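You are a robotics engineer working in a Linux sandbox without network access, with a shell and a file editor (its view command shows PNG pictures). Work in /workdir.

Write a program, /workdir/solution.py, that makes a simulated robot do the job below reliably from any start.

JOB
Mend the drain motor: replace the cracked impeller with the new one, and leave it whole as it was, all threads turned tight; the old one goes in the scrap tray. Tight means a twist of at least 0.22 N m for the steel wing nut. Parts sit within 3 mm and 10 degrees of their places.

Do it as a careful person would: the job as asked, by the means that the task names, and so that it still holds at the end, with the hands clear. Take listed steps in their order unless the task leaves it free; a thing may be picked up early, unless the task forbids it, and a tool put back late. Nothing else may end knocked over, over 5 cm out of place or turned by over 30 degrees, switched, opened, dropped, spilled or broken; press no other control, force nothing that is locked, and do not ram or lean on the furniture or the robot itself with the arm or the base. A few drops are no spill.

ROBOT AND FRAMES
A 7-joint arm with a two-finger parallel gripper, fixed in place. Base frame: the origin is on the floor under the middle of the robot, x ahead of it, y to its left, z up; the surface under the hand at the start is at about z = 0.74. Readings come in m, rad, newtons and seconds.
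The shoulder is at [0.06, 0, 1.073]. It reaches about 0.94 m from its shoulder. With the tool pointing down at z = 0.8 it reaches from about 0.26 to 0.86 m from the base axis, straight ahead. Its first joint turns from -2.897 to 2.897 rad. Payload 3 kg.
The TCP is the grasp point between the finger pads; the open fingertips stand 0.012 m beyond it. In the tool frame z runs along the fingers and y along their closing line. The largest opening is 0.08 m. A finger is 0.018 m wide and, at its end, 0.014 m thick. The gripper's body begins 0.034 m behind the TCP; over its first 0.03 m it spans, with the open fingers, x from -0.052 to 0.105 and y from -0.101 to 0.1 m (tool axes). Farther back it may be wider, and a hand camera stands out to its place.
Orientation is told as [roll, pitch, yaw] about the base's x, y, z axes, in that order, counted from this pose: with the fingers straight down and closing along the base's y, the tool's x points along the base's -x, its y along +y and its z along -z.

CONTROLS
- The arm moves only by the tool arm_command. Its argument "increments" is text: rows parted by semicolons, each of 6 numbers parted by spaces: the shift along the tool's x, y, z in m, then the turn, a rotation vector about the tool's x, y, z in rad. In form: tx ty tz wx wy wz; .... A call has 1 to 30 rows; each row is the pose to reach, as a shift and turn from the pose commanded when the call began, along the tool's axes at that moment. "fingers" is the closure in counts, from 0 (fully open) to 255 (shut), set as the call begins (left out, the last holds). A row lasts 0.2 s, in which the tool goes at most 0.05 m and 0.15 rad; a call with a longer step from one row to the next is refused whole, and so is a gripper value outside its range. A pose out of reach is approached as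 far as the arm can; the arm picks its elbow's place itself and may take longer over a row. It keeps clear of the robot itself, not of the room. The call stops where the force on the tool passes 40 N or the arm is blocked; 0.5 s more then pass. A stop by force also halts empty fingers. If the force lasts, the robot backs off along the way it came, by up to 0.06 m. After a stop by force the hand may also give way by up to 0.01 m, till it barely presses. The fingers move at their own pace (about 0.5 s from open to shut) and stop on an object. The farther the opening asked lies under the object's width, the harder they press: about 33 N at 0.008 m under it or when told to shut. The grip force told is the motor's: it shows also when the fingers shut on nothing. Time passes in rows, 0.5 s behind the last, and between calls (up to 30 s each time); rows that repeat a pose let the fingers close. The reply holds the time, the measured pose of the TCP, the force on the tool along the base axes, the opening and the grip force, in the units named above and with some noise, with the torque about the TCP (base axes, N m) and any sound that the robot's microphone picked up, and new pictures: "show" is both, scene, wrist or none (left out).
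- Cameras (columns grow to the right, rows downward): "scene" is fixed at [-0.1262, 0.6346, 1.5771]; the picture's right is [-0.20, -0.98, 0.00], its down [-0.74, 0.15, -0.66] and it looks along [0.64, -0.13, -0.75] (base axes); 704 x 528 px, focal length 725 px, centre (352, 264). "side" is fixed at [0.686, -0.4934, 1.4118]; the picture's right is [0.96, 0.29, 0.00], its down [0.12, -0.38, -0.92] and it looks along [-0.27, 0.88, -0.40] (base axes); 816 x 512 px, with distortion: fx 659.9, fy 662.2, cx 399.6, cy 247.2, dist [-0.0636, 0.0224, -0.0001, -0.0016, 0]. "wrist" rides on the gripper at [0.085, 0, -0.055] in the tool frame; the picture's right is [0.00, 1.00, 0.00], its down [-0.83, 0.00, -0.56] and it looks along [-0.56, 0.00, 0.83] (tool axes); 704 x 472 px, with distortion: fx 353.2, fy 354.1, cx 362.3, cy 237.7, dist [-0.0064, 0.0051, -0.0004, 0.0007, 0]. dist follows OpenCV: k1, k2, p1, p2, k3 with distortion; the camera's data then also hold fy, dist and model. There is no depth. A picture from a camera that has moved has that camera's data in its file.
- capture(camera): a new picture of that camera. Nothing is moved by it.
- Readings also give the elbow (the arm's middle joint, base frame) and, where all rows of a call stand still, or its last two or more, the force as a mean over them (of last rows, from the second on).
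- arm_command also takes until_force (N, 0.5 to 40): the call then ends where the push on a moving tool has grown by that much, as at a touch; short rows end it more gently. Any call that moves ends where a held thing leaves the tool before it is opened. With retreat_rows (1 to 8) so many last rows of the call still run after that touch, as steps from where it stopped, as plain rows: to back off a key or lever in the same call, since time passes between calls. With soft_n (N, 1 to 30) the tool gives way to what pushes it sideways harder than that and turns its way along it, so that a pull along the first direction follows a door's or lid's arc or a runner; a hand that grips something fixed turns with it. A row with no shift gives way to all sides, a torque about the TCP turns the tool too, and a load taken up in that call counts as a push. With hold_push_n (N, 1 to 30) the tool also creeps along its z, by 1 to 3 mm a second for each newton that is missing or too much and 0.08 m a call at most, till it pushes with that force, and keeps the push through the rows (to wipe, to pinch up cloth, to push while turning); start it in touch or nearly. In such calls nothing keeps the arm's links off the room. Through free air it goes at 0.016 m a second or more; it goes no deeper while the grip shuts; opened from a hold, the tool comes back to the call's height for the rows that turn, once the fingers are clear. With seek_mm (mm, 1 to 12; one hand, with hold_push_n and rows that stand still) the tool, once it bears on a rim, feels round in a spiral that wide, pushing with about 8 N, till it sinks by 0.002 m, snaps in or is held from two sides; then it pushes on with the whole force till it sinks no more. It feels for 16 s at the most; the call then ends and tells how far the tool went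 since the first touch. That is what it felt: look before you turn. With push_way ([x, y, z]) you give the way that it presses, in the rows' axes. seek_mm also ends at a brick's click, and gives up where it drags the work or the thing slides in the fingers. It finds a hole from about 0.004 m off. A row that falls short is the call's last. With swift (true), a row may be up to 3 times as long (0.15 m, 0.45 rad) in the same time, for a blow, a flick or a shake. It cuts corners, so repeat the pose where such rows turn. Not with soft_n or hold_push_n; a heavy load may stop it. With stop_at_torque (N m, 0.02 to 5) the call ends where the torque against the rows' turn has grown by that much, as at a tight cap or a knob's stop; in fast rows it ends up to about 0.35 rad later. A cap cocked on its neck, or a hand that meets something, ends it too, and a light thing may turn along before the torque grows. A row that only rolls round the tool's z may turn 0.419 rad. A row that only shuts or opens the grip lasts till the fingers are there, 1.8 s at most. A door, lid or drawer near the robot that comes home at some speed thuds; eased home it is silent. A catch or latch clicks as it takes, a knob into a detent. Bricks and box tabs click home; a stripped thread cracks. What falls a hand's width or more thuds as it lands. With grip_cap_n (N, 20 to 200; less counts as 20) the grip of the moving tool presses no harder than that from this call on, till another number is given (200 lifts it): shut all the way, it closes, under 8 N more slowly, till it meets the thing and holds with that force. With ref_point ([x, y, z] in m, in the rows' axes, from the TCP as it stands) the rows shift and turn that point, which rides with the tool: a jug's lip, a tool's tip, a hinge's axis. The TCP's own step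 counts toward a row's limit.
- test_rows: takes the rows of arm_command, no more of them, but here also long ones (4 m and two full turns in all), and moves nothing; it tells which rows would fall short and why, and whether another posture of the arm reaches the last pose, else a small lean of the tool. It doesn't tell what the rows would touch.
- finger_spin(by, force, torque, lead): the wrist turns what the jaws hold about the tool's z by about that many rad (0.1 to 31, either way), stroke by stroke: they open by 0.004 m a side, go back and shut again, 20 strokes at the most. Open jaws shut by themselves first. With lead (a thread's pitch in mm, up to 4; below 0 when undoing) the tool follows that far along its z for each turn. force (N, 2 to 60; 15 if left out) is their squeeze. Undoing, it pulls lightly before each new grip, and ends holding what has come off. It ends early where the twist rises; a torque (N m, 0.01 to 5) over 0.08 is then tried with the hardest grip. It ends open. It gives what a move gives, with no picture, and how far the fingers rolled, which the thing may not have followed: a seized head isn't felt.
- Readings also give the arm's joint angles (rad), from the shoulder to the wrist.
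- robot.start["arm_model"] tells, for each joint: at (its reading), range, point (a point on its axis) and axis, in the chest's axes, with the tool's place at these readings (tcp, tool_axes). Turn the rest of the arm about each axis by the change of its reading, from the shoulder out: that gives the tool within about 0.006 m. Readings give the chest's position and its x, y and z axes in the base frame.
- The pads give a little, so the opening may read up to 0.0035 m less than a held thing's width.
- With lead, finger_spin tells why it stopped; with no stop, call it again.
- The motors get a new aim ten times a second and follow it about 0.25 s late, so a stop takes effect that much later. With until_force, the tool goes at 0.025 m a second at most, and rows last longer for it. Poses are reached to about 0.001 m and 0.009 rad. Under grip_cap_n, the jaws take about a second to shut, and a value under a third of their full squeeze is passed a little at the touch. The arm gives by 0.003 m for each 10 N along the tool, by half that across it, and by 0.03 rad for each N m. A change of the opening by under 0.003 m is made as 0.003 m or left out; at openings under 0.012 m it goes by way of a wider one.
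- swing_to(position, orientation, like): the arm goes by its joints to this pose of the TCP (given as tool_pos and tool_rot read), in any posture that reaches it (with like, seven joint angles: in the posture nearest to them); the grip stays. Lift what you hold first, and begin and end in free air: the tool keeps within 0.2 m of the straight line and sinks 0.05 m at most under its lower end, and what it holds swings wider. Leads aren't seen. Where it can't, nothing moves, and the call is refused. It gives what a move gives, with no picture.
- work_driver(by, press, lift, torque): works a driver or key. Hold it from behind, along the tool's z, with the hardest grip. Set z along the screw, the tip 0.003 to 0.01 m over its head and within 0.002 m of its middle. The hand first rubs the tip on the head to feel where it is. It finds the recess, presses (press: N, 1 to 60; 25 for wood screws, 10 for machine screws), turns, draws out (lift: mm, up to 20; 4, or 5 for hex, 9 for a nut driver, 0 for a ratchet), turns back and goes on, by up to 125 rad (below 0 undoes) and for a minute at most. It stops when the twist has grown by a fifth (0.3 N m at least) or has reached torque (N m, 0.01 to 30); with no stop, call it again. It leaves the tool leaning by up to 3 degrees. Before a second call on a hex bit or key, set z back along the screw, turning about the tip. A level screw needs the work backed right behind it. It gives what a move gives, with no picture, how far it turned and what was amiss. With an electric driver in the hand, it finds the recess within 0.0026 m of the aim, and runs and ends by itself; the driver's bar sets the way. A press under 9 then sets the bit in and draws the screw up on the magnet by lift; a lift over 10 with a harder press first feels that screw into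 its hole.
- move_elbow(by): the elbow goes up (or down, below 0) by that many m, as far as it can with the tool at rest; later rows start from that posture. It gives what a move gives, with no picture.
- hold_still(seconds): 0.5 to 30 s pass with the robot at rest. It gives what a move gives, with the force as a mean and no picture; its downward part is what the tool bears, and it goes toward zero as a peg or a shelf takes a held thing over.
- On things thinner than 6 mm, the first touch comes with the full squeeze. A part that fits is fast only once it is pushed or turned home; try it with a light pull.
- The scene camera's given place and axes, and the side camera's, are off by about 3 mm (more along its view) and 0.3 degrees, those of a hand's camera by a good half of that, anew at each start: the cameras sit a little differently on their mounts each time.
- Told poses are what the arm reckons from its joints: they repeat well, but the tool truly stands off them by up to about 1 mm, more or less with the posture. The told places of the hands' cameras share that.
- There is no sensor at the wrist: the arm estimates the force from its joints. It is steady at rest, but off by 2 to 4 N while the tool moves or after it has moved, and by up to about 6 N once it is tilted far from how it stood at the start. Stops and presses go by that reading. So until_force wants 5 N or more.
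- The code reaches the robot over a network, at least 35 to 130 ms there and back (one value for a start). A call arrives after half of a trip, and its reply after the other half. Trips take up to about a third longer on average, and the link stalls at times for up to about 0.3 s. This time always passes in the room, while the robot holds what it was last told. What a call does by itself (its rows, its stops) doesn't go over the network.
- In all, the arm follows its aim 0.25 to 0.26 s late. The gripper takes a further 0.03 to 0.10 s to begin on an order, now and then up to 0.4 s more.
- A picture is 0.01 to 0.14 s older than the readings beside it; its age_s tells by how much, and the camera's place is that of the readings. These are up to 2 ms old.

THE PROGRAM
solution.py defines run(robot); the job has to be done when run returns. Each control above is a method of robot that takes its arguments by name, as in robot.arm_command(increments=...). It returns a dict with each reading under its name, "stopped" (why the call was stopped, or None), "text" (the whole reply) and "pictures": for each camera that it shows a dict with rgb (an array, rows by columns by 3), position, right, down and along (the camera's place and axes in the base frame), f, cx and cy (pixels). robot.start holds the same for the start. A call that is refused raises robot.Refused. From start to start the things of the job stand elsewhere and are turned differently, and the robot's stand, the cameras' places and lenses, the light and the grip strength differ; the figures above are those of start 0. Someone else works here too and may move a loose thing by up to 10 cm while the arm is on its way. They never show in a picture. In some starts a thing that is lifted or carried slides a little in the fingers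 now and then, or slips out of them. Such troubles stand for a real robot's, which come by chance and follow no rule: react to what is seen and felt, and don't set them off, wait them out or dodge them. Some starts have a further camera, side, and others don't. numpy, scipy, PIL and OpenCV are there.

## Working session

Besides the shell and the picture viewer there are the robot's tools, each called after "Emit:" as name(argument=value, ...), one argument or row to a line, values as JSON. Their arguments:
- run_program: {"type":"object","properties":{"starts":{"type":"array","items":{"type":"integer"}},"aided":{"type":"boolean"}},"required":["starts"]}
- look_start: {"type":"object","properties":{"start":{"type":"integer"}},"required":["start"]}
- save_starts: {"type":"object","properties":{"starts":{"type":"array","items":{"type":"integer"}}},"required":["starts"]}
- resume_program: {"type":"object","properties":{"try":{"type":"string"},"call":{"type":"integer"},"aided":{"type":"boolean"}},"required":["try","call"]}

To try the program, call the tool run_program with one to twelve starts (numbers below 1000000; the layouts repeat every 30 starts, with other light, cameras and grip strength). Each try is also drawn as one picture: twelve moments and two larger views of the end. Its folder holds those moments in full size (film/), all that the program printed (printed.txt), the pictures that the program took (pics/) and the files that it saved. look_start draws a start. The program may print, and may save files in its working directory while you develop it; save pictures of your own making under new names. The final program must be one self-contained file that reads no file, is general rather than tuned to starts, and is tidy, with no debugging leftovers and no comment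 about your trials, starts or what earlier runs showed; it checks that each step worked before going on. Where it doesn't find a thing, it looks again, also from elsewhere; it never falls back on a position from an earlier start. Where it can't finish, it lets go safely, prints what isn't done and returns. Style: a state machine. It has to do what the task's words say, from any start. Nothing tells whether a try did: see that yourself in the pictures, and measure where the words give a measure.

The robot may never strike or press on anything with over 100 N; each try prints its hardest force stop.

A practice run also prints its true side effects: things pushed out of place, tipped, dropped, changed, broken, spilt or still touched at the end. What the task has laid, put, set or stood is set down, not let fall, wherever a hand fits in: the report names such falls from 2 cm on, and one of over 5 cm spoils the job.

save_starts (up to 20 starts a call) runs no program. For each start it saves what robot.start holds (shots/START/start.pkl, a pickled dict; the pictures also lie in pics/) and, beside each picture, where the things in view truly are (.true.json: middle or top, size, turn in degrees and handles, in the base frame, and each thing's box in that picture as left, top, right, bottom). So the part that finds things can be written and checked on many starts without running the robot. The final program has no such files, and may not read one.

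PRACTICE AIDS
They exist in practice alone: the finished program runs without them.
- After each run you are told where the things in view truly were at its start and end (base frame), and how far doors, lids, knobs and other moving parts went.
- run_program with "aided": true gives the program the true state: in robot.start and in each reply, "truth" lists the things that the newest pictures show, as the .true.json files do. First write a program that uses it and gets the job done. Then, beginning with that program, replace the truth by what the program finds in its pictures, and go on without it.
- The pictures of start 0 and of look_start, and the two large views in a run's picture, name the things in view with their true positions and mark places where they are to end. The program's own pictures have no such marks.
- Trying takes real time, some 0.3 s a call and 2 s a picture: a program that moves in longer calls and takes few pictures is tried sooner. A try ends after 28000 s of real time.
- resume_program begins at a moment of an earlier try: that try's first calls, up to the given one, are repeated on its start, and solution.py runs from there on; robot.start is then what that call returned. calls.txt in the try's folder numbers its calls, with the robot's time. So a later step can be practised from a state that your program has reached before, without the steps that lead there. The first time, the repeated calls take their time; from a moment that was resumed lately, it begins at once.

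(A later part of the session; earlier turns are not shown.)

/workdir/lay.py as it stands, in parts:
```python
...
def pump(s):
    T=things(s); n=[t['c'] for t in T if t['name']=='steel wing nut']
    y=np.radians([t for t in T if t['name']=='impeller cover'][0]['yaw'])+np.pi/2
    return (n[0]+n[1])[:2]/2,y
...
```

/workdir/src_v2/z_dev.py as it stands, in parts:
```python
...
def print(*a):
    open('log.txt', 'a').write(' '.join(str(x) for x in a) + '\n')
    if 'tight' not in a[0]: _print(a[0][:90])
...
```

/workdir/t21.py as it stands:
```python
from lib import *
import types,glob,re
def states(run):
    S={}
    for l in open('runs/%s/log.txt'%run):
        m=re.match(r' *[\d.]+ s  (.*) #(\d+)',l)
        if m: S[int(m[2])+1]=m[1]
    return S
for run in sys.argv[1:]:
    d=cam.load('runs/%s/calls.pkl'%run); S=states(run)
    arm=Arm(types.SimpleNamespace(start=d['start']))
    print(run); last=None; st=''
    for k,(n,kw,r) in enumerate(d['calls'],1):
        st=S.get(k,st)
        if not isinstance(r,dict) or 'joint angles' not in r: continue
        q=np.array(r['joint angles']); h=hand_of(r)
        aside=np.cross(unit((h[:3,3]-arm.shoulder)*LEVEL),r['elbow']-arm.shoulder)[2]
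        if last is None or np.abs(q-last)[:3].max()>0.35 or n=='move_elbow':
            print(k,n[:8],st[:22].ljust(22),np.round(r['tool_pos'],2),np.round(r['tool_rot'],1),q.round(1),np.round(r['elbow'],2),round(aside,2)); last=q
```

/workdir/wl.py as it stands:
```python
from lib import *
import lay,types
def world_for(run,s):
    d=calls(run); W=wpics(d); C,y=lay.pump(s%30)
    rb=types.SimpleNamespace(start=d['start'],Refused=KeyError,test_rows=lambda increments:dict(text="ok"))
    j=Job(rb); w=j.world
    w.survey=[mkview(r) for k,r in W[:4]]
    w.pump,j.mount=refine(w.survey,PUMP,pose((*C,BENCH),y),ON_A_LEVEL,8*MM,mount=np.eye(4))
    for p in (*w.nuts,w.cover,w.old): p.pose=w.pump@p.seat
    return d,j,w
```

```bash
cd /workdir; python3 t21.py 019_start6 019_start1| cut -c1-190; python3 - <<'E'
import cam,numpy as np,lay
for s in range(30):
    C,y=lay.pump(s); print(s,np.round(C,2),round(np.hypot(C[0]-0.06,C[1]),2),round(np.degrees(np.arctan2(C[1],C[0]-0.06))),round(np.degrees(y)),end=' | ')
E
```

```text
019_start6
1 arm_comm find_pump              [-0.08  0.41  1.15] [0. 0. 0.] [ 1.5 -0.4  0.4  2.3  0.2  1.3  1.8] [ 0.03 -0.06  1.39] 0.05
2 arm_comm find_pump              [0.17 0.53 1.15] [0.  0.  0.8] [ 1.3 -0.1  0.1  1.9  0.   1.3  0.6] [0.07 0.06 1.39] 0.0
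4 arm_comm calibrate              [0.3  0.66 1.04] [0. 0. 0.] [ 1.3  0.5 -0.1  1.4  0.1  1.2  1.2] [0.13 0.22 1.31] 0.01
8 arm_comm calibrate              [0.3  0.66 0.96] [-0.   0.  -2.3] [ 0.8  0.7  0.6  1.5 -0.4  1.1 -2.6] [0.2  0.21 1.28] -0.07
20 arm_comm unscrew left wing nut  [0.26 0.7  0.9 ] [0.  0.  0.5] [ 1.3  0.7 -0.1  1.4  0.1  1.   0.8] [0.13 0.26 1.25] 0.01
23 arm_comm unscrew left wing nut  [0.26 0.7  0.88] [-0.  -0.  -2.6] [ 0.9  0.8  0.5  1.4 -0.4  1.  -2.1] [0.2  0.25 1.23] -0.07
25 arm_comm unscrew left wing nut  [0.26 0.7  0.9 ] [0.  0.  0.5] [ 1.3  0.7 -0.   1.4  0.   1.   0.8] [0.13 0.26 1.25] 0.0
28 arm_comm unscrew left wing nut  [0.26 0.7  0.88] [ 0.   0.  -2.6] [ 0.9  0.9  0.6  1.4 -0.5  1.  -2.1] [0.21 0.25 1.23] -0.07
30 arm_comm unscrew left wing nut  [0.26 0.7  0.9 ] [0.  0.  0.5] [ 1.3  0.7  0.1  1.4 -0.   1.   0.8] [0.14 0.26 1.25] -0.01
33 arm_comm unscrew left wing nut  [0.26 0.7  0.88] [ 0.   0.  -2.6] [ 0.9  0.9  0.6  1.4 -0.5  1.  -2.1] [0.21 0.25 1.23] -0.08
35 arm_comm unscrew left wing nut  [0.26 0.7  0.9 ] [0.  0.  0.5] [ 1.2  0.7  0.1  1.4 -0.1  1.   0.8] [0.14 0.26 1.25] -0.01
38 arm_comm unscrew left wing nut  [0.26 0.7  0.88] [ 0.   0.  -2.6] [ 0.8  0.9  0.6  1.4 -0.5  1.  -2.1] [0.21 0.25 1.22] -0.08
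40 arm_comm unscrew left wing nut  [0.26 0.7  0.9 ] [0.  0.  0.5] [ 1.2  0.7  0.1  1.4 -0.1  1.   0.8] [0.15 0.26 1.25] -0.01
43 arm_comm unscrew left wing nut  [0.26 0.7  0.88] [ 0.   0.  -2.6] [ 0.8  0.9  0.6  1.4 -0.6  1.  -2.1] [0.22 0.24 1.22] -0.09
45 arm_comm unscrew left wing nut  [0.26 0.7  0.9 ] [ 0.  -0.   0.5] [ 1.2  0.7  0.1  1.4 -0.1  1.   0.9] [0.15 0.26 1.25] -0.02
48 arm_comm unscrew left wing nut  [0.26 0.7  0.88] [ 0.   0.  -2.6] [ 0.8  0.9  0.7  1.4 -0.6  1.  -2.1] [0.22 0.24 1.22] -0.09
50 arm_comm unscrew left wing nut  [0.26 0.7  0.9 ] [0.  0.  0.5] [ 1.2  0.7  0.2  1.4 -0.1  1.   0.9] [0.15 0.26 1.25] -0.02
53 arm_comm unscrew left wing nut  [0.26 0.7  0.88] [ 0.   0.  -2.6] [ 0.8  0.9  0.7  1.4 -0.6  1.1 -2. ] [0.22 0.24 1.22] -0.09
55 arm_comm unscrew left wing nut  [0.26 0.7  0.91] [-0.  -0.   0.5] [ 1.2  0.7  0.2  1.4 -0.2  1.   0.9] [0.16 0.26 1.25] -0.02
58 arm_comm unscrew left wing nut  [0.26 0.7  0.88] [-0.  -0.  -2.6] [ 0.8  0.9  0.7  1.4 -0.6  1.1 -2. ] [0.23 0.24 1.22] -0.09
60 arm_comm unscrew left wing nut  [0.26 0.7  0.91] [0.  0.  0.5] [ 1.1  0.7  0.2  1.4 -0.2  1.   0.9] [0.16 0.25 1.25] -0.03
63 arm_comm unscrew left wing nut  [0.26 0.7  0.88] [ 0.   0.  -2.6] [ 0.8  0.9  0.7  1.4 -0.6  1.1 -2. ] [0.23 0.24 1.22] -0.09
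65 arm_comm unscrew left wing nut  [0.26 0.7  0.91] [ 0.  -0.   0.5] [ 1.1  0.7  0.2  1.4 -0.2  1.   0.9] [0.16 0.25 1.25] -0.03
68 arm_comm unscrew left wing nut  [0.26 0.7  0.88] [ 0.   0.  -2.6] [ 0.8  0.9  0.7  1.4 -0.6  1.1 -2. ] [0.23 0.24 1.22] -0.1
70 arm_comm unscrew left wing nut  [0.26 0.7  0.91] [0.  0.  0.5] [ 1.1  0.7  0.2  1.4 -0.2  1.   0.9] [0.16 0.25 1.25] -0.03
73 arm_comm unscrew left wing nut  [0.26 0.7  0.88] [ 0.   0.  -2.6] [ 0.8  0.9  0.7  1.4 -0.6  1.1 -2. ] [0.23 0.24 1.22] -0.1
75 arm_comm unscrew left wing nut  [0.26 0.7  0.91] [ 0.  -0.   0.5] [ 1.1  0.7  0.2  1.4 -0.2  1.   0.9] [0.16 0.25 1.25] -0.03
78 arm_comm unscrew left wing nut  [0.26 0.7  0.88] [ 0.  -0.  -2.6] [ 0.8  0.9  0.7  1.4 -0.6  1.1 -2. ] [0.23 0.24 1.22] -0.1
87 arm_comm park left wing nut     [0.18 0.54 0.84] [-0.  -0.  -2.9] [ 0.5  0.5  0.8  2.2 -0.6  0.7 -1.6] [0.21 0.16 1.31] -0.11
99 arm_comm unscrew right wing nut [0.34 0.62 0.9 ] [0.  0.  0.4] [ 0.9  0.6  0.3  1.7 -0.2  0.9  0.9] [0.19 0.21 1.29] -0.03
102 arm_comm unscrew right wing nut [0.34 0.62 0.88] [ 0.   0.  -2.8] [ 0.5  0.8  0.8  1.7 -0.7  1.  -2. ] [0.27 0.18 1.25] -0.11
104 arm_comm unscrew right wing nut [0.34 0.62 0.9 ] [0.  0.  0.4] [ 0.9  0.6  0.3  1.7 -0.2  0.9  0.9] [0.19 0.21 1.29] -0.03
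107 arm_comm unscrew right wing nut [0.34 0.62 0.88] [ 0.   0.  -2.8] [ 0.5  0.8  0.8  1.7 -0.7  1.  -2. ] [0.27 0.18 1.25] -0.12
109 arm_comm unscrew right wing nut [0.34 0.62 0.9 ] [ 0.  -0.   0.4] [ 0.9  0.6  0.3  1.7 -0.2  0.9  0.9] [0.19 0.21 1.29] -0.03
112 arm_comm unscrew right wing nut [0.34 0.62 0.88] [ 0.  -0.  -2.8] [ 0.5  0.8  0.8  1.7 -0.7  1.  -2. ] [0.27 0.18 1.25] -0.11
114 arm_comm unscrew right wing nut [0.34 0.62 0.9 ] [0.  0.  0.4] [ 0.9  0.6  0.3  1.7 -0.2  0.9  0.9] [0.19 0.21 1.29] -0.03
117 arm_comm unscrew right wing nut [0.34 0.62 0.88] [ 0.  -0.  -2.8] [ 0.5  0.8  0.8  1.7 -0.7  1.  -2. ] [0.27 0.18 1.25] -0.12
119 arm_comm unscrew right wing nut [0.34 0.62 0.9 ] [0.  0.  0.4] [ 0.9  0.6  0.3  1.7 -0.2  0.9  0.9] [0.19 0.21 1.29] -0.03
122 arm_comm unscrew right wing nut [0.34 0.62 0.88] [ 0.  -0.  -2.8] [ 0.5  0.8  0.8  1.7 -0.7  1.  -2. ] [0.27 0.18 1.25] -0.12
124 arm_comm unscrew right wing nut [0.34 0.62 0.9 ] [0.  0.  0.4] [ 0.9  0.6  0.3  1.7 -0.2  0.9  0.9] [0.19 0.2  1.29] -0.03
127 arm_comm unscrew right wing nut [0.34 0.62 0.88] [ 0.   0.  -2.8] [ 0.5  0.8  0.8  1.7 -0.7  1.  -2. ] [0.27 0.18 1.25] -0.12
129 arm_comm unscrew right wing nut [0.34 0.62 0.9 ] [-0.   0.   0.4] [ 0.9  0.6  0.3  1.7 -0.2  0.9  0.9] [0.19 0.21 1.29] -0.03
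132 arm_comm unscrew right wing nut [0.34 0.62 0.88] [ 0.  -0.  -2.8] [ 0.5  0.8  0.8  1.7 -0.7  1.  -2. ] [0.27 0.18 1.25] -0.12
134 arm_comm unscrew right wing nut [0.34 0.62 0.91] [0.  0.  0.4] [ 0.9  0.6  0.3  1.7 -0.2  0.9  0.9] [0.19 0.2  1.29] -0.03
137 arm_comm unscrew right wing nut [0.34 0.62 0.88] [ 0.   0.  -2.8] [ 0.5  0.8  0.8  1.7 -0.7  1.  -2. ] [0.27 0.18 1.25] -0.11
139 arm_comm unscrew right wing nut [0.34 0.62 0.91] [ 0.  -0.   0.4] [ 0.9  0.6  0.3  1.7 -0.2  0.9  0.9] [0.19 0.21 1.29] -0.03
142 arm_comm unscrew right wing nut [0.34 0.62 0.88] [ 0.   0.  -2.8] [ 0.5  0.8  0.8  1.7 -0.7  1.  -2. ] [0.27 0.18 1.25] -0.11
144 arm_comm unscrew right wing nut [0.34 0.62 0.91] [0.  0.  0.4] [ 0.9  0.6  0.3  1.7 -0.2  0.9  0.9] [0.19 0.2  1.29] -0.03
147 arm_comm unscrew right wing nut [0.34 0.62 0.88] [ 0.   0.  -2.8] [ 0.5  0.8  0.8  1.7 -0.7  1.  -2. ] [0.27 0.18 1.25] -0.11
149 arm_comm unscrew right wing nut [0.34 0.62 0.91] [-0.   0.   0.3] [ 0.9  0.6  0.3  1.7 -0.2  0.9  0.9] [0.19 0.2  1.29] -0.03
152 arm_comm unscrew right wing nut [0.34 0.62 0.88] [ 0.   0.  -2.8] [ 0.5  0.8  0.8  1.7 -0.7  1.  -2. ] [0.27 0.18 1.25] -0.11
154 arm_comm unscrew right wing nut [0.34 0.62 0.91] [ 0.  -0.   0.4] [ 0.9  0.6  0.3  1.7 -0.2  0.9  0.9] [0.19 0.2  1.29] -0.03
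157 arm_comm unscrew right wing nut [0.34 0.62 0.88] [ 0.  -0.  -2.8] [ 0.5  0.8  0.8  1.7 -0.7  1.  -2. ] [0.27 0.18 1.25] -0.11
168 arm_comm approach cover         [0.3  0.66 0.97] [0.  0.  0.8] [ 0.9  0.6  0.4  1.5 -0.3  1.1  0.6] [0.18 0.21 1.29] -0.05
173 arm_comm approach cover         [0.3  0.66 0.97] [ 0.   0.  -2.4] [ 0.5  0.8  0.9  1.5 -0.7  1.2 -2.3] [0.25 0.19 1.26] -0.11
175 arm_comm approach cover         [0.3  0.66 0.97] [ 0.  -0.   0.8] [ 0.9  0.6  0.4  1.5 -0.3  1.1  0.6] [0.19 0.21 1.29] -0.05
189 arm_comm recover cover          [0.31 0.53 0.99] [ 0.  -0.   0.7] [ 0.7  0.2  0.5  2.  -0.1  0.9  0.5] [0.15 0.12 1.36] -0.03
194 arm_comm search cover           [0.33 0.55 0.97] [ 0.  -0.  -2.5] [ 0.4  0.4  0.8  1.9 -0.4  1.  -2.5] [0.21 0.12 1.34] -0.08
198 arm_comm search cover           [0.44 0.49 0.97] [0.  0.  1.7] [ 0.5  0.3  0.4  1.9 -0.2  0.9 -0.7] [0.2  0.12 1.34] -0.04
202 arm_comm search cover           [0.16 0.54 0.97] [ 0.  -0.   0.2] [ 1.   0.2  0.4  2.2 -0.1  0.8  1.2] [0.1  0.12 1.37] -0.02
208 arm_comm search cover           [0.17 0.76 0.97] [ 0.   0.  -2.1] [ 1.1  0.9  0.6  1.  -0.5  1.3 -2.5] [0.15 0.28 1.2 ] -0.05
212 arm_comm search cover           [0.12 0.73 0.97] [0.  0.  0.3] [ 1.5  0.7  0.   1.3 -0.   1.1  1.2] [0.08 0.26 1.27] -0.0
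216 arm_comm search cover           [0.37 0.69 0.97] [0. 0. 2.] [ 1.   0.8  0.3  1.2 -0.2  1.2 -0.7] [0.2  0.24 1.24] -0.03
220 arm_comm search cover           [0.56 0.36 0.97] [ 0. -0. -3.] [ 0.2  0.3  0.4  1.9 -0.2  0.9 -2.6] [0.22 0.07 1.35] -0.04
224 arm_comm search cover           [0.5  0.37 0.97] [-0.  -0.  -0.5] [ 0.6  0.2  0.1  2.1 -0.   0.9  1.2] [0.17 0.09 1.37] -0.01
227 arm_comm approach cover         [0.28 0.71 0.97] [-0.4  0.7  2.1] [ 1.3  1.   0.3  0.8 -0.9  1.7 -0.6] [0.12 0.31 1.17] 0.04
230 arm_comm search cover           [0.4  0.65 0.97] [-0.   0.  -2.5] [ 0.6  0.8  0.8  1.3 -0.6  1.2 -2.4] [0.26 0.2  1.24] -0.09
234 arm_comm search cover           [0.34 0.64 0.97] [ 0.  0. -0.] [ 1.   0.6  0.2  1.6 -0.1  1.   1.2] [0.18 0.2  1.3 ] -0.02
238 arm_comm search cover           [0.44 0.49 0.97] [0.  0.  1.7] [ 0.5  0.3  0.4  1.9 -0.2  0.9 -0.7] [0.2  0.12 1.34] -0.03
242 arm_comm search cover           [0.21 0.57 0.97] [ 0.   0.  -2.3] [ 0.5  0.4  0.9  2.  -0.4  0.9 -2.5] [0.18 0.13 1.35] -0.08
246 arm_comm search cover           [0.16 0.55 0.97] [ 0.  -0.   0.2] [ 0.8  0.2  0.6  2.2 -0.1  0.8  1.2] [0.11 0.12 1.37] -0.03
248 arm_comm search cover           [0.12 0.73 0.97] [0.  0.  0.3] [ 1.1  0.7  0.5  1.3 -0.3  1.2  1.3] [0.14 0.26 1.26] -0.05
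252 arm_comm search cover           [0.16 0.76 0.97] [ 0.   0.  -2.1] [ 1.   1.1  0.9  1.  -0.8  1.4 -2.4] [0.17 0.28 1.18] -0.07
254 arm_comm search cover           [0.35 0.68 0.97] [-0.   0.  -2.4] [ 0.6  0.9  0.9  1.3 -0.7  1.3 -2.4] [0.26 0.21 1.23] -0.1
258 arm_comm search cover           [0.32 0.71 0.97] [0.  0.  0.1] [ 1.   0.8  0.3  1.1 -0.3  1.2  1.3] [0.19 0.26 1.23] -0.03
260 arm_comm search cover           [0.5  0.37 0.97] [ 0.  -0.  -0.5] [ 0.5  0.2  0.2  2.1 -0.   0.9  1.2] [0.18 0.08 1.37] -0.01
264 arm_comm search cover           [0.56 0.36 0.97] [ 0.  0. -3.] [ 0.1  0.4  0.5  1.9 -0.2  0.9 -2.6] [0.23 0.06 1.34] -0.05
266 arm_comm search cover           [0.4  0.65 0.97] [ 0.  -0.  -2.5] [ 0.7  0.8  0.6  1.3 -0.5  1.2 -2.5] [0.24 0.21 1.25] -0.07
270 arm_comm search cover           [0.34 0.64 0.97] [-0. -0. -0.] [ 1.1  0.5  0.1  1.6 -0.   1.   1.2] [0.16 0.21 1.3 ] -0.01
274 arm_comm search cover           [0.44 0.49 0.97] [0.  0.  1.7] [ 0.7  0.3  0.2  1.9 -0.1  0.9 -0.8] [0.18 0.13 1.35] -0.02
278 arm_comm search cover           [0.21 0.57 0.97] [-0.   0.  -2.3] [ 0.7  0.3  0.7  2.  -0.2  0.9 -2.5] [0.15 0.14 1.35] -0.05
284 arm_comm search cover           [0.12 0.73 0.97] [-0.   0.   0.3] [ 1.2  0.7  0.4  1.3 -0.3  1.1  1.3] [0.12 0.26 1.26] -0.04
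288 arm_comm search cover           [0.16 0.76 0.97] [ 0.   0.  -2.1] [ 1.   1.   0.8  1.  -0.7  1.4 -2.5] [0.17 0.28 1.19] -0.07
290 arm_comm search cover           [0.35 0.68 0.97] [ 0.   0.  -2.4] [ 0.6  0.9  0.8  1.3 -0.6  1.3 -2.4] [0.25 0.21 1.23] -0.09
294 arm_comm search cover           [0.32 0.71 0.97] [-0.   0.   0.1] [ 1.1  0.8  0.2  1.1 -0.2  1.2  1.2] [0.18 0.26 1.23] -0.02
296 arm_comm search cover           [0.5  0.37 0.97] [ 0.  -0.  -0.5] [ 0.6  0.2  0.1  2.1 -0.   0.9  1.2] [0.17 0.09 1.37] -0.0
300 arm_comm search cover           [0.56 0.36 0.97] [ 0. -0. -3.] [ 0.2  0.3  0.4  1.9 -0.2  0.9 -2.6] [0.22 0.07 1.35] -0.04
302 arm_comm search cover           [0.4  0.65 0.97] [ 0.  -0.  -2.5] [ 0.7  0.8  0.5  1.3 -0.4  1.2 -2.5] [0.23 0.21 1.25] -0.06
306 arm_comm search cover           [0.34 0.64 0.97] [ 0. -0.  0.] [ 1.2  0.5 -0.1  1.6  0.   1.   1.1] [0.15 0.22 1.3 ] 0.01
310 arm_comm search cover           [0.44 0.49 0.97] [0.  0.  1.7] [ 0.8  0.3  0.1  1.9 -0.   0.9 -0.8] [0.18 0.13 1.35] -0.01
314 arm_comm search cover           [0.21 0.57 0.97] [ 0.   0.  -2.3] [ 0.8  0.3  0.5  2.  -0.2  0.9 -2.6] [0.14 0.14 1.36] -0.04
320 arm_comm search cover           [0.12 0.73 0.97] [0.  0.  0.3] [ 1.3  0.7  0.3  1.3 -0.2  1.1  1.2] [0.11 0.26 1.27] -0.03
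324 arm_comm search cover           [0.16 0.77 0.97] [ 0.   0.  -2.1] [ 1.   1.   0.7  1.  -0.6  1.4 -2.5] [0.16 0.29 1.2 ] -0.06
326 arm_comm search cover           [0.35 0.68 0.97] [-0.  -0.  -2.4] [ 0.7  0.8  0.7  1.3 -0.5  1.2 -2.5] [0.24 0.22 1.24] -0.08
330 arm_comm search cover           [0.32 0.71 0.97] [0.  0.  0.1] [ 1.1  0.8  0.1  1.1 -0.1  1.2  1.2] [0.17 0.26 1.24] -0.01
332 arm_comm search cover           [0.5  0.37 0.97] [-0.  -0.  -0.5] [ 0.8  0.2 -0.1  2.1  0.   0.9  1.2] [0.17 0.1  1.37] 0.01
336 arm_comm search cover           [0.56 0.36 0.97] [ 0. -0. -3.] [ 0.3  0.3  0.3  1.9 -0.1  0.9 -2.6] [0.22 0.08 1.35] -0.02
339 arm_comm approach cover         [0.4  0.27 0.97] [-0.2 -0.4 -0. ] [ 0.1 -0.3  0.7  2.6 -0.5  0.6  1.2] [0.03 0.05 1.39] 0.06
340 arm_comm approach cover         [0.37 0.25 0.85] [-0.3 -0.5 -0.8] [-1.  -0.5  1.9  2.5  0.1  0.8  1.7] [0.02 0.2  1.33] 0.18
341 move_elb approach cover         [0.37 0.25 0.85] [-0.3 -0.5 -0.8] [-1.3 -0.3  2.2  2.5 -0.3  0.8  2. ] [0.09 0.14 1.37] 0.09
343 arm_comm search cover           [0.39 0.17 0.97] [ 0.  -0.  -0.7] [-0.  -0.4  0.5  2.8  0.3  0.8  1. ] [-0.01  0.04  1.39] 0.07
345 arm_comm search cover           [0.4  0.13 0.97] [0.  0.  1.2] [ 0.3 -0.4  0.1  2.8  0.1  0.8 -0.9] [ 0.01 -0.01  1.4 ] 0.01
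349 arm_comm search cover           [0.46 0.53 0.97] [ 0.  -0.  -2.7] [ 0.8  0.5  0.1  1.7 -0.1  1.  -2.7] [0.2  0.16 1.32] -0.01
353 arm_comm search cover           [0.41 0.52 0.97] [ 0.  -0.  -0.2] [ 1.4  0.4 -0.4  1.9  0.2  0.9  1. ] [0.13 0.17 1.34] 0.04
359 arm_comm search cover           [0.21 0.57 0.97] [ 0.   0.  -2.3] [ 1.3  0.3  0.   2.  -0.   0.9 -2.7] [0.1  0.15 1.36] -0.0
361 arm_comm search cover           [0.16 0.76 0.97] [ 0.  -0.  -2.2] [ 1.4  0.9  0.1  1.  -0.1  1.3 -2.7] [0.11 0.29 1.22] -0.01
365 arm_comm search cover           [0.12 0.73 0.97] [0.  0.  0.3] [ 1.9  0.7 -0.5  1.3  0.4  1.2  1. ] [0.02 0.27 1.26] 0.06
369 arm_comm search cover           [0.37 0.69 0.97] [-0. -0.  2.] [ 1.4  0.8 -0.3  1.2  0.2  1.2 -0.9] [0.14 0.27 1.24] 0.03
373 arm_comm search cover           [0.56 0.36 0.97] [ 0. -0. -3.] [ 0.8  0.3 -0.2  1.9  0.1  0.9 -2.8] [0.19 0.12 1.35] 0.02
377 arm_comm search cover           [0.5  0.37 0.97] [-0.  -0.  -0.5] [ 1.3  0.3 -0.7  2.1  0.2  0.9  1. ] [0.14 0.13 1.36] 0.04
380 arm_comm approach cover         [0.37 0.22 0.97] [ 0.2 -0.5  2.9] [ 1.6 -0.2 -1.1  2.4  0.1  1.3 -2.4] [ 0.13 -0.01  1.39] -0.05
381 arm_comm approach cover         [0.36 0.21 0.88] [ 0.2 -0.5  3.1] [ 1.6  0.3 -1.   2.4  0.4  1.2 -2.9] [0.13 0.12 1.37] 0.06
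383 arm_comm search cover           [0.29 0.21 0.97] [ 0.  -0.  -2.8] [ 1.4 -0.7 -0.7  2.9 -0.6  0.9 -2.3] [ 0.08 -0.17  1.35] -0.14
387 arm_comm search cover           [0.23 0.21 0.97] [-0.  -0.  -0.3] [ 1.1 -0.8 -0.2  3.  -0.2  0.9  1.4] [-0.01 -0.15  1.35] -0.04
389 arm_comm search cover           [0.41 0.52 0.97] [-0.   0.  -0.2] [ 1.2  0.4 -0.2  1.9  0.1  0.9  1.1] [0.15 0.16 1.34] 0.02
393 arm_comm search cover           [0.46 0.53 0.97] [ 0.  -0.  -2.7] [ 0.7  0.5  0.3  1.7 -0.2  1.  -2.6] [0.21 0.15 1.32] -0.03
399 arm_comm search cover           [0.16 0.55 0.97] [ 0.  -0.   0.2] [ 1.1  0.1  0.3  2.2 -0.1  0.8  1.2] [0.1  0.12 1.37] -0.01
< truncated lines 119-132 >
... 1.24] 0.08
447 arm_comm search cover           [0.32 0.71 0.97] [-0.  -0.   0.1] [-1.3 -1.2  1.9  1.1  1.   1.5  0.8] [0.06 0.31 1.17] 0.11
451 arm_comm search cover           [0.53 0.32 0.97] [-0.   0.   1.4] [-1.3 -0.6  1.8  2.1  0.7  1.  -1.3] [0.09 0.21 1.32] 0.15
453 arm_comm search cover           [0.56 0.36 0.97] [-0. -0. -3.] [-1.7 -0.5  2.2  1.9  0.4  1.  -3. ] [0.15 0.18 1.33] 0.09
456 arm_comm approach cover         [0.32 0.15 0.85] [0.3 0.8 1. ] [-1.3 -0.9  1.9  2.4  0.6  1.5 -0.9] [0.05 0.27 1.26] 0.24
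457 move_elb approach cover         [0.32 0.15 0.85] [0.3 0.8 1. ] [-2.2 -0.2  2.8  2.4  0.   1.3 -0.4] [0.18 0.1  1.36] 0.03
459 arm_comm search cover           [0.24 0.11 1.06] [ 0.1  0.2 -0.3] [-2.1  1.3  2.6  2.9 -0.3  1.5  1.2] [-0.05 -0.26  1.24] -0.17
019_start1
1 arm_comm find_pump              [0.51 0.21 1.15] [0. 0. 0.] [ 0.4 -0.2  0.   2.1  0.   1.3  0.4] [0.08 0.01 1.4 ] 0.0
2 arm_comm find_pump              [0.14 0.36 1.15] [-0.   0.   0.8] [ 0.9 -0.7  0.4  2.4  0.2  1.3  0.3] [-0.05 -0.08  1.37] 0.09
4 arm_comm calibrate              [0.26 0.48 1.04] [-0.  0. -0.] [ 0.6 -0.1  0.6  2.2  0.   1.   1.2] [0.08 0.07 1.39] 0.01
15 arm_comm grasp left wing nut    [0.22 0.52 0.88] [0.  0.  2.3] [ 0.7  0.3  0.6  2.2 -0.3  0.6 -0.9] [0.16 0.15 1.35] -0.06
28 arm_comm unscrew left wing nut  [0.22 0.52 0.88] [ 0.   0.  -2.6] [ 0.4  0.5  0.9  2.2 -0.6  0.7 -2. ] [0.22 0.13 1.33] -0.11
30 arm_comm unscrew left wing nut  [0.22 0.52 0.9 ] [ 0.  -0.   0.5] [ 0.8  0.3  0.5  2.2 -0.2  0.7  0.9] [0.14 0.14 1.36] -0.04
33 arm_comm unscrew left wing nut  [0.22 0.52 0.88] [ 0.   0.  -2.6] [ 0.3  0.5  1.   2.2 -0.6  0.7 -1.9] [0.23 0.12 1.32] -0.12
35 arm_comm unscrew left wing nut  [0.22 0.52 0.9 ] [ 0.  -0.   0.5] [ 0.8  0.3  0.5  2.2 -0.2  0.7  0.9] [0.14 0.14 1.36] -0.04
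38 arm_comm unscrew left wing nut  [0.22 0.52 0.88] [ 0.   0.  -2.7] [ 0.3  0.6  1.   2.2 -0.7  0.8 -1.9] [0.24 0.12 1.32] -0.13
40 arm_comm unscrew left wing nut  [0.22 0.52 0.9 ] [-0.   0.   0.5] [ 0.7  0.3  0.5  2.2 -0.2  0.7  1. ] [0.15 0.14 1.36] -0.04
43 arm_comm unscrew left wing nut  [0.22 0.52 0.88] [ 0.   0.  -2.7] [ 0.2  0.6  1.1  2.2 -0.7  0.8 -1.9] [0.25 0.12 1.32] -0.14
45 arm_comm unscrew left wing nut  [0.22 0.52 0.91] [0.  0.  0.5] [ 0.7  0.3  0.6  2.2 -0.2  0.7  1. ] [0.15 0.13 1.36] -0.05
48 arm_comm unscrew left wing nut  [0.22 0.52 0.88] [ 0.   0.  -2.6] [ 0.2  0.6  1.1  2.2 -0.8  0.8 -1.8] [0.26 0.11 1.31] -0.15
50 arm_comm unscrew left wing nut  [0.22 0.52 0.91] [0.  0.  0.5] [ 0.7  0.3  0.6  2.2 -0.3  0.7  1. ] [0.15 0.13 1.36] -0.05
53 arm_comm unscrew left wing nut  [0.22 0.52 0.88] [ 0.   0.  -2.7] [ 0.2  0.6  1.1  2.2 -0.8  0.8 -1.8] [0.26 0.11 1.3 ] -0.16
55 arm_comm unscrew left wing nut  [0.22 0.52 0.91] [ 0.  -0.   0.5] [ 0.6  0.3  0.6  2.2 -0.3  0.7  1. ] [0.16 0.13 1.36] -0.05
58 arm_comm unscrew left wing nut  [0.22 0.52 0.88] [ 0.   0.  -2.6] [ 0.2  0.7  1.1  2.2 -0.8  0.8 -1.8] [0.27 0.11 1.3 ] -0.17
60 arm_comm unscrew left wing nut  [0.22 0.52 0.91] [ 0.  -0.   0.5] [ 0.6  0.3  0.7  2.2 -0.3  0.7  1. ] [0.16 0.13 1.36] -0.06
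63 arm_comm unscrew left wing nut  [0.22 0.52 0.88] [ 0.   0.  -2.7] [ 0.1  0.7  1.2  2.2 -0.9  0.9 -1.8] [0.27 0.11 1.3 ] -0.17
65 arm_comm unscrew left wing nut  [0.22 0.52 0.91] [0.  0.  0.5] [ 0.6  0.3  0.7  2.2 -0.3  0.7  1. ] [0.16 0.13 1.36] -0.06
68 arm_comm unscrew left wing nut  [0.22 0.52 0.88] [ 0.   0.  -2.7] [ 0.1  0.7  1.2  2.2 -0.9  0.9 -1.8] [0.28 0.1  1.3 ] -0.17
70 arm_comm unscrew left wing nut  [0.22 0.52 0.91] [-0.  -0.   0.5] [ 0.6  0.3  0.7  2.2 -0.3  0.7  1. ] [0.16 0.13 1.35] -0.06
73 arm_comm unscrew left wing nut  [0.22 0.52 0.88] [ 0.  -0.  -2.7] [ 0.1  0.7  1.2  2.2 -0.9  0.9 -1.8] [0.28 0.1  1.29] -0.18
75 arm_comm unscrew left wing nut  [0.22 0.52 0.91] [0.  0.  0.5] [ 0.5  0.3  0.7  2.2 -0.3  0.7  1. ] [0.17 0.13 1.35] -0.06
78 arm_comm unscrew left wing nut  [0.22 0.52 0.88] [ 0.   0.  -2.6] [ 0.1  0.7  1.2  2.2 -0.9  0.9 -1.8] [0.28 0.1  1.29] -0.18
82 arm_comm park left wing nut     [0.14 0.6  0.79] [-0.  -0.  -3.1] [ 0.6  0.9  0.9  1.9 -1.   0.8 -1.1] [0.26 0.21 1.22] -0.17
89 arm_comm approach right wing nu [0.3  0.44 0.97] [0.  0.  2.3] [-0.5  0.3  1.6  2.3 -0.4  0.9 -1. ] [0.19 0.03 1.37] -0.1
94 arm_comm grasp right wing nut   [0.3  0.44 0.88] [-0.   0.   2.4] [-0.1  0.4  1.1  2.4 -0.7  0.7 -0.8] [0.23 0.06 1.34] -0.12
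142 arm_comm unscrew right wing nut [0.3  0.44 0.88] [ 0.   0.  -2.9] [-0.3  0.8  1.3  2.3 -1.   0.9 -1.7] [0.31 0.01 1.28] -0.22
144 arm_comm unscrew right wing nut [0.3  0.44 0.91] [0.  0.  0.3] [ 0.   0.3  1.   2.4 -0.4  0.7  1. ] [0.18 0.07 1.37] -0.07
147 arm_comm unscrew right wing nut [0.3  0.44 0.88] [ 0.   0.  -2.9] [-0.3  0.8  1.4  2.3 -1.   0.9 -1.7] [0.31 0.01 1.28] -0.22
149 arm_comm unscrew right wing nut [0.3  0.44 0.91] [0.  0.  0.3] [ 0.   0.2  1.   2.4 -0.3  0.7  1. ] [0.18 0.07 1.37] -0.07
152 arm_comm unscrew right wing nut [0.3  0.44 0.88] [ 0.   0.  -2.9] [-0.3  0.8  1.4  2.3 -1.1  1.  -1.7] [0.31 0.01 1.28] -0.22
154 arm_comm unscrew right wing nut [0.3  0.44 0.91] [-0.   0.   0.3] [ 0.   0.3  1.   2.4 -0.4  0.7  1.1] [0.18 0.07 1.37] -0.07
157 arm_comm unscrew right wing nut [0.3  0.44 0.88] [-0.   0.  -2.9] [-0.3  0.8  1.4  2.3 -1.1  1.  -1.7] [0.31 0.01 1.28] -0.22
164 arm_comm park right wing nut    [0.14 0.36 0.75] [ 0.   0.  -2.9] [ 0.   0.8  1.   2.6 -1.5  0.6 -1. ] [0.31 0.08 1.27] -0.22
166 arm_comm park right wing nut    [0.14 0.36 0.84] [ 0.   0.  -2.9] [-0.3  0.6  1.5  2.7 -1.1  0.7 -1.3] [0.27 0.02 1.32] -0.2
168 arm_comm approach cover         [0.26 0.48 0.97] [0.  0.  0.8] [-0.6 -0.2  1.8  2.3  0.3  0.8  0.2] [0.03 0.12 1.38] 0.07
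178 arm_comm park cover             [-0.01  0.5   0.83] [-0.  -0.   1.3] [-0.7 -0.4  2.5  2.4  0.5  0.5  0.1] [-0.04  0.16  1.34] 0.08
185 arm_comm approach cracked impel [0.26 0.48 0.94] [0.  0.  0.8] [-0.9 -0.2  2.1  2.3  0.3  0.8  0.2] [0.05 0.13 1.37] 0.06
195 arm_comm scrap cracked impeller [0.37 0.33 0.92] [ 0.  -0.   0.3] [-1.   0.1  1.8  2.6 -0.2  0.6  0.7] [0.14 0.02 1.39] -0.05
200 arm_comm search cracked impelle [0.35 0.32 0.97] [ 0.   0.  -0.3] [-1.4  0.3  2.2  2.6 -0.4  0.8  1.4] [ 0.14 -0.04  1.39] -0.08
204 arm_comm search cracked impelle [0.4  0.32 0.97] [ 0.   0.  -2.8] [-0.8  1.   1.7  2.4 -1.   1.2 -2. ] [ 0.29 -0.13  1.26] -0.25
208 arm_comm search cracked impelle [0.4  0.31 0.97] [ 0.  -0.   1.6] [-1.   0.6  1.8  2.4 -0.7  1.  -0.3] [ 0.22 -0.09  1.34] -0.17
210 arm_comm search cracked impelle [0.37 0.35 0.97] [ 0.   0.  -0.3] [-1.1  0.2  2.   2.4 -0.3  0.8  1.4] [ 0.14 -0.    1.39] -0.06
212 arm_comm search cracked impelle [0.13 0.37 0.97] [ 0.  -0.   0.2] [-1.1  0.5  2.4  2.7 -0.4  0.8  1.5] [ 0.16 -0.05  1.38] -0.1
214 arm_comm search cracked impelle [0.17 0.35 0.97] [ 0.  -0.   2.1] [-0.8  0.8  2.   2.7 -0.8  1.  -0.2] [ 0.25 -0.1   1.32] -0.21
216 arm_comm search cracked impelle [0.17 0.4  0.97] [-0.  -0.  -2.3] [-0.5  1.   1.8  2.5 -1.1  1.3 -2. ] [ 0.33 -0.05  1.25] -0.27
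218 arm_comm search cracked impelle [0.13 0.65 0.97] [ 0.   0.  -2.1] [ 0.4  1.   1.4  1.7 -1.   1.3 -2.1] [0.28 0.19 1.22] -0.19
222 arm_comm search cracked impelle [0.09 0.61 0.97] [0.  0.  0.4] [ 0.7  0.5  1.   1.9 -0.5  1.   1.5] [0.17 0.17 1.33] -0.1
226 arm_comm search cracked impelle [0.33 0.51 0.97] [-0.  -0.   1.9] [-0.1  0.5  1.2  2.1 -0.6  1.  -0.4] [0.25 0.07 1.33] -0.13
228 arm_comm search cracked impelle [0.34 0.56 0.97] [ 0.  -0.  -2.5] [ 0.   0.9  1.4  1.8 -0.9  1.3 -2.1] [0.32 0.08 1.25] -0.19
230 arm_comm search cracked impelle [0.52 0.17 0.97] [ 0.  -0.   3.1] [-1.2  0.8  1.6  2.3 -0.9  1.2 -2.1] [ 0.23 -0.18  1.29] -0.23
232 arm_comm search cracked impelle [0.48 0.15 0.97] [ 0.  -0.   1.2] [-1.5  0.5  1.9  2.5 -0.6  0.9 -0.4] [ 0.15 -0.12  1.36] -0.15
236 arm_comm approach new impeller  [0.46 0.4  0.86] [ 0.  0. -0.] [-1.7 -0.5  2.5  2.1  0.5  0.7  0.5] [0.13 0.2  1.32] 0.09
252 arm_comm search new impeller    [0.43 0.41 0.97] [ 0.  -0.  -0.3] [-1.3 -0.3  2.1  2.2  0.3  0.9  0.9] [0.09 0.14 1.37] 0.07
256 arm_comm search new impeller    [0.49 0.41 0.97] [ 0.   0.  -2.8] [-1.7 -0.3  2.4  2.   0.3  0.9 -2.9] [0.13 0.15 1.35] 0.06
263 arm_comm grasp new impeller     [0.46 0.4  0.77] [0.  0.  3.1] [-1.7 -0.7  2.5  2.1  0.7  0.6 -2.8] [0.14 0.25 1.27] 0.12
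269 arm_comm fit new impeller       [0.26 0.48 0.89] [-0.   0.  -2.4] [-1.2 -0.3  2.4  2.3  0.3  0.6 -3. ] [0.06 0.16 1.36] 0.06
276 arm_comm approach cover         [-0.01  0.5   0.89] [-0.  -0.   1.3] [-0.7 -0.2  2.5  2.4  0.2  0.6  0.2] [-0.    0.13  1.37] 0.04
297 arm_comm approach cover         [-0.01  0.5   0.89] [-0.  -0.   1.3] [-0.4 -0.3  2.1  2.4  0.5  0.7  0. ] [-0.05  0.12  1.36] 0.1
299 arm_comm approach cover         [-0.01  0.5   0.83] [0.  0.  1.3] [-0.8 -0.4  2.5  2.4  0.5  0.5  0.1] [-0.04  0.16  1.34] 0.07
312 arm_comm search cover           [-0.03  0.48  0.97] [-0.  -0.   0.6] [-0.4  0.   2.2  2.4 -0.1  0.8  1.2] [0.06 0.07 1.39] -0.01
318 arm_comm approach cover         [-0.01  0.5   0.89] [-0.  -0.   1.6] [-0.4 -0.3  2.1  2.4  0.5  0.6 -0.2] [-0.05  0.12  1.36] 0.1
320 arm_comm approach cover         [-0.01  0.5   0.83] [ 0.  -0.   1.6] [-0.8 -0.4  2.5  2.4  0.5  0.5 -0.2] [-0.04  0.16  1.34] 0.07
329 arm_comm fit cover              [0.26 0.48 0.95] [-0. -0.  1.] [-0.9 -0.2  2.1  2.3  0.2  0.8 -0. ] [0.05 0.12 1.38] 0.05
336 arm_comm approach left wing nut [0.14 0.6  0.85] [0. 0. 0.] [-0.9 -0.7  2.3  2.   0.7  0.8  0.9] [-0.04  0.23  1.28] 0.13
337 move_elb approach left wing nut [0.14 0.6  0.85] [0. 0. 0.] [-1.2 -0.6  2.6  2.   0.4  0.7  1.1] [0.02 0.23 1.3 ] 0.07
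354 arm_comm engage left wing nut   [0.22 0.52 0.88] [-0.   0.   0.5] [-0.8 -0.6  2.1  2.2  0.8  0.8  0.3] [-0.04  0.2   1.31] 0.15
358 arm_comm run_down left wing nut [0.22 0.52 0.9 ] [ 0.  -0.  -2.7] [-1.2 -0.3  2.5  2.2  0.3  0.7 -2.5] [0.05 0.16 1.36] 0.05
361 arm_comm run_down left wing nut [0.22 0.52 0.88] [ 0.  -0.   0.5] [-0.8 -0.6  2.1  2.2  0.8  0.8  0.3] [-0.03  0.2   1.31] 0.15
362 arm_comm run_down left wing nut [0.22 0.52 0.9 ] [ 0.   0.  -2.6] [-1.2 -0.3  2.5  2.2  0.3  0.7 -2.6] [0.06 0.16 1.36] 0.05
365 arm_comm run_down left wing nut [0.22 0.52 0.88] [-0.  -0.   0.5] [-0.8 -0.6  2.1  2.2  0.8  0.8  0.3] [-0.03  0.2   1.31] 0.15
366 arm_comm run_down left wing nut [0.22 0.52 0.9 ] [ 0.   0.  -2.6] [-1.2 -0.3  2.5  2.2  0.3  0.7 -2.5] [0.06 0.16 1.36] 0.05
369 arm_comm run_down left wing nut [0.22 0.52 0.88] [ 0.  -0.   0.5] [-0.8 -0.6  2.1  2.2  0.8  0.8  0.3] [-0.04  0.2   1.31] 0.15
370 arm_comm run_down left wing nut [0.22 0.52 0.9 ] [ 0.   0.  -2.6] [-1.3 -0.3  2.5  2.2  0.3  0.7 -2.5] [0.06 0.16 1.36] 0.05
389 arm_comm run_down left wing nut [0.22 0.52 0.88] [ 0.  -0.   0.5] [-0.8 -0.6  2.1  2.2  0.8  0.8  0.3] [-0.04  0.2   1.31] 0.15
390 arm_comm run_down left wing nut [0.22 0.52 0.9 ] [-0.   0.  -2.6] [-1.2 -0.3  2.5  2.2  0.3  0.7 -2.6] [0.06 0.16 1.36] 0.05
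393 arm_comm run_down left wing nut [0.22 0.52 0.88] [ 0.  -0.   0.5] [-0.8 -0.6  2.   2.2  0.8  0.8  0.3] [-0.04  0.2   1.31] 0.15
394 arm_comm run_down left wing nut [0.22 0.52 0.9 ] [-0.   0.  -2.6] [-1.3 -0.3  2.5  2.2  0.3  0.7 -2.6] [0.06 0.16 1.36] 0.05
397 arm_comm run_down left wing nut [0.22 0.52 0.88] [0.  0.  0.5] [-0.8 -0.6  2.1  2.2  0.8  0.8  0.3] [-0.04  0.2   1.31] 0.15
398 arm_comm run_down left wing nut [0.22 0.52 0.9 ] [ 0.  -0.  -2.6] [-1.2 -0.3  2.5  2.2  0.3  0.7 -2.6] [0.06 0.16 1.36] 0.05
401 arm_comm run_down left wing nut [0.22 0.52 0.88] [ 0.  -0.   0.5] [-0.8 -0.6  2.1  2.2  0.8  0.8  0.3] [-0.03  0.2   1.31] 0.15
402 arm_comm run_down left wing nut [0.22 0.52 0.9 ] [ 0.   0.  -2.6] [-1.3 -0.3  2.5  2.2  0.3  0.7 -2.5] [0.06 0.16 1.35] 0.05
405 arm_comm run_down left wing nut [0.22 0.52 0.88] [-0.   0.   0.5] [-0.8 -0.6  2.1  2.2  0.8  0.8  0.3] [-0.04  0.2   1.31] 0.15
406 arm_comm run_down left wing nut [0.22 0.52 0.9 ] [ 0.   0.  -2.6] [-1.3 -0.3  2.5  2.2  0.3  0.7 -2.5] [0.06 0.16 1.35] 0.05
409 arm_comm run_down left wing nut [0.22 0.52 0.88] [ 0.  -0.   0.5] [-0.8 -0.6  2.1  2.2  0.8  0.8  0.3] [-0.04  0.2   1.31] 0.15
410 arm_comm run_down left wing nut [0.22 0.52 0.9 ] [ 0.   0.  -2.6] [-1.3 -0.3  2.6  2.2  0.3  0.7 -2.5] [0.06 0.16 1.35] 0.05
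413 arm_comm run_down left wing nut [0.22 0.52 0.88] [0.  0.  0.5] [-0.8 -0.6  2.1  2.2  0.8  0.8  0.3] [-0.04  0.2   1.31] 0.15
414 arm_comm run_down left wing nut [0.22 0.52 0.9 ] [-0.   0.  -2.6] [-1.2 -0.3  2.5  2.2  0.3  0.7 -2.6] [0.05 0.17 1.35] 0.05
417 arm_comm run_down left wing nut [0.22 0.52 0.88] [-0.  -0.   0.5] [-0.8 -0.6  2.1  2.2  0.8  0.8  0.3] [-0.04  0.2   1.31] 0.15
418 arm_comm run_down left wing nut [0.22 0.52 0.9 ] [ 0.   0.  -2.6] [-1.3 -0.3  2.5  2.2  0.3  0.7 -2.6] [0.06 0.17 1.35] 0.05
427 arm_comm tighten left wing nut  [0.22 0.52 0.88] [-0.  -0.   1.8] [-0.9 -0.5  2.2  2.2  0.7  0.7 -1. ] [-0.01  0.2   1.32] 0.12
445 arm_comm approach right wing nu [0.14 0.36 0.85] [0.  0.  0.2] [-0.1 -0.3  1.7  2.8  0.8  0.5  0.5] [-0.04  0.1   1.37] 0.12
446 move_elb approach right wing nu [0.14 0.36 0.85] [ 0.  -0.   0.2] [-0.2 -0.2  1.6  2.8  0.5  0.4  0.8] [0.01 0.09 1.38] 0.07
448 arm_comm approach right wing nu [0.14 0.36 0.79] [ 0.  -0.   0.2] [-0.8 -0.4  2.3  2.7  1.   0.3  0.4] [-0.02  0.16  1.35] 0.11
457 arm_comm fit right wing nut     [0.29 0.43 0.9 ] [ 0.   0.  -3.1] [ 0.1  0.2  0.9  2.4 -0.3  0.6 -1.9] [0.16 0.08 1.37] -0.05
463 arm_comm engage right wing nut  [0.3  0.44 0.88] [ 0.  -0.   0.3] [ 0.6  0.2  0.4  2.4 -0.2  0.6  0.9] [0.15 0.11 1.37] -0.03
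467 arm_comm run_down right wing nu [0.3  0.44 0.9 ] [-0.  -0.  -2.9] [ 0.3  0.2  0.8  2.4 -0.2  0.6 -2.2] [0.16 0.09 1.37] -0.04
470 arm_comm run_down right wing nu [0.3  0.44 0.88] [-0.  -0.   0.3] [ 0.7  0.2  0.3  2.4 -0.1  0.6  0.9] [0.15 0.11 1.37] -0.02
490 arm_comm run_down right wing nu [0.3  0.44 0.88] [0.  0.  0.3] [ 1.2  0.2 -0.1  2.4  0.   0.6  0.8] [0.12 0.13 1.37] 0.01
502 arm_comm run_down right wing nu [0.3  0.44 0.88] [0.  0.  0.3] [ 1.5  0.2 -0.5  2.4  0.2  0.6  0.7] [0.1  0.14 1.37] 0.03
543 arm_comm inspect                [0.38 0.26 1.06] [0.  0.  1.6] [ 1.4 -0.5 -0.7  2.5 -0.4  1.1 -0.6] [ 0.1  -0.11  1.38] -0.11
0 [0.37 0.59] 0.66 62 45 | 1 [0.26 0.48] 0.52 67 45 | 2 [0.19 0.62] 0.64 78 45 | 3 [0.3  0.66] 0.7 70 45 | 4 [0.26 0.62] 0.65 72 45 | 5 [0.3  0.52] 0.57 65 45 | 6 [0.3  0.66] 0.7 70 45 | 7 [0.3  0.66] 0.7 70 45 | 8 [0.26 0.48] 0.52 67 45 | 9 [0.37 0.59] 0.66 62 45 | 10 [0.19 0.55] 0.57 77 45 | 11 [0.23 0.66] 0.68 76 45 | 12 [0.26 0.62] 0.65 72 45 | 13 [0.16 0.66] 0.66 82 45 | 14 [0.26 0.69] 0.72 74 45 | 15 [0.26 0.62] 0.65 72 45 | 16 [0.3  0.66] 0.7 70 45 | 17 [0.68 0.2 ] 0.65 18 0 | 18 [0.23 0.59] 0.61 74 45 | 19 [0.3  0.66] 0.7 70 45 | 20 [0.6  0.18] 0.56 18 90 | 21 [0.26 0.55] 0.59 70 45 | 22 [0.26 0.69] 0.72 74 45 | 23 [0.62 0.2 ] 0.6 20 0 | 24 [0.3  0.52] 0.57 65 45 | 25 [0.62 0.26] 0.62 24 0 | 26 [0.62 0.3 ] 0.64 28 0 | 27 [0.3  0.66] 0.7 70 45 | 28 [0.33 0.48] 0.55 61 45 | 29 [0.37 0.59] 0.66 62 45 | 
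```

```bash
cd /workdir; cat t16.py; grep -v " pic " runs/019_start9/log.txt | grep -v cand | grep -n -m1 -A22 "no room" | cut -c1-200; cat lay.py | head -20
```

```text
from wl import *
for s in (0,8):
    d,j,w=world_for('016_start%d'%s,s); t=time.time(); j.map_bench(); print('t',time.time()-t)
    for p in (*w.nuts,w.cover,w.old,w.new):
        t=time.time(); g=w.grip_for(p); h=p.pose@g.hand; j.arm.aim=h; held=np.linalg.inv(g.hand); p.place=Place.HAND
        if p is w.old: k=w.scrapping_for(held,g); p.place=Place.TRAY
        else: k=w.parking_for(p,held,g); p.place=Place.BENCH
        j.arm.aim=shifted(h,0.06*UP); r=w.route(shifted(k,0.035*UP),g.width,(p.shape,held))
        p.pose=w.stood(p,k@held,BENCH); print('   ->',(np.linalg.inv(w.pump)@p.pose)[:2,3],round(tilt_of(k@held),2),len(r),'t %.1f'%(time.time()-t))
    for p in (w.nuts[0],w.new,w.cover):
        base=p.pose.copy(); R=[r for r in p.rests(BENCH) if tilt_of(r)>0.1]
        for r in R[::17][:6]:
            p.pose=shifted(r,base[:3,3]*LEVEL); p.place=Place.ASTRAY; t=time.time()
            try:
                g=w.grip_for(p); held=np.linalg.inv(g.hand); p.place=Place.HAND; k=w.parking_for(p,held,g)
                print('      tilt',round(np.degrees(tilt_of(r))),'->',round(np.degrees(tilt_of(k@held))),'hand',round(np.degrees(tilt_of(k))),'t %.1f'%(time.time()-t))
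            except Trouble as e: print('      tilt',round(np.degrees(tilt_of(r))),e,'t %.1f'%(time.time()-t))
        p.pose=base; p.place=Place.BENCH
    break
278:Trouble: the hand has no room at the left wing nut.
279-1181.8 s  recover left wing nut #412
280-1181.8 s  choose left wing nut #412
281-1181.8 s  search left wing nut #412
282-      search left wing nut 0.57
283-      search left wing nut 0.57
284-      search left wing nut 0.57
285-      search left wing nut 0.57
286-      search left wing nut 0.57
287-      search left wing nut 0.57
288-      found left wing nut BENCH [0.2968 0.567  0.7505] 0.0 ('truth', [0.296, 0.567, 0.75], 0)
289-1440.0 s  choose left wing nut #448
290-1440.0 s  approach left wing nut #448
291-Trouble: the hand has no room at the left wing nut.
292-1440.0 s  recover left wing nut #448
293-1440.0 s  choose left wing nut #448
294-1440.0 s  search left wing nut #448
295-      search left wing nut 0.53
296-      search left wing nut 0.53
297-      search left wing nut 0.6
298-      found left wing nut BENCH [0.2957 0.5673 0.7505] 0.0 ('truth', [0.296, 0.567, 0.75], 0)
299-1568.7 s  choose left wing nut #466
300-1568.7 s  approach left wing nut #466
import json,glob,pickle,numpy as np,os
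def things(s):
    th={}
    for f in glob.glob(f'shots/{s}/pics/*.true.json'):
        for t in json.load(open(f))['things']:
            c=t.get('centre',t.get('top')); th[(t['name'],tuple(c[:2]))]=dict(t,c=np.array(c))
    return list(th.values())
def pump(s):
    T=things(s); n=[t['c'] for t in T if t['name']=='steel wing nut']
    y=np.radians([t for t in T if t['name']=='impeller cover'][0]['yaw'])+np.pi/2
    return (n[0]+n[1])[:2]/2,y
if __name__=='__main__':
  for s in range(30):
    T=things(s)+(things(s+30) if s<10 else []); C,y=pump(s)
    b=np.array([np.cos(y),np.sin(y)]); l=np.array([-b[1],b[0]])
    f=lambda p:'(%.3f,%.3f)'%((p[:2]-C)@b,(p[:2]-C)@l)
    o={t['name'][:9]:f(t['c'])+' %d'%(t['yaw']-np.degrees(y)) for t in T if t['name'] in('new impeller','scrap tray','drain motor leaflet')}
    print(s,'shoulder',f(np.array([0.06,0])),'r=%.2f'%np.linalg.norm(C-[0.06,0]),o)
```

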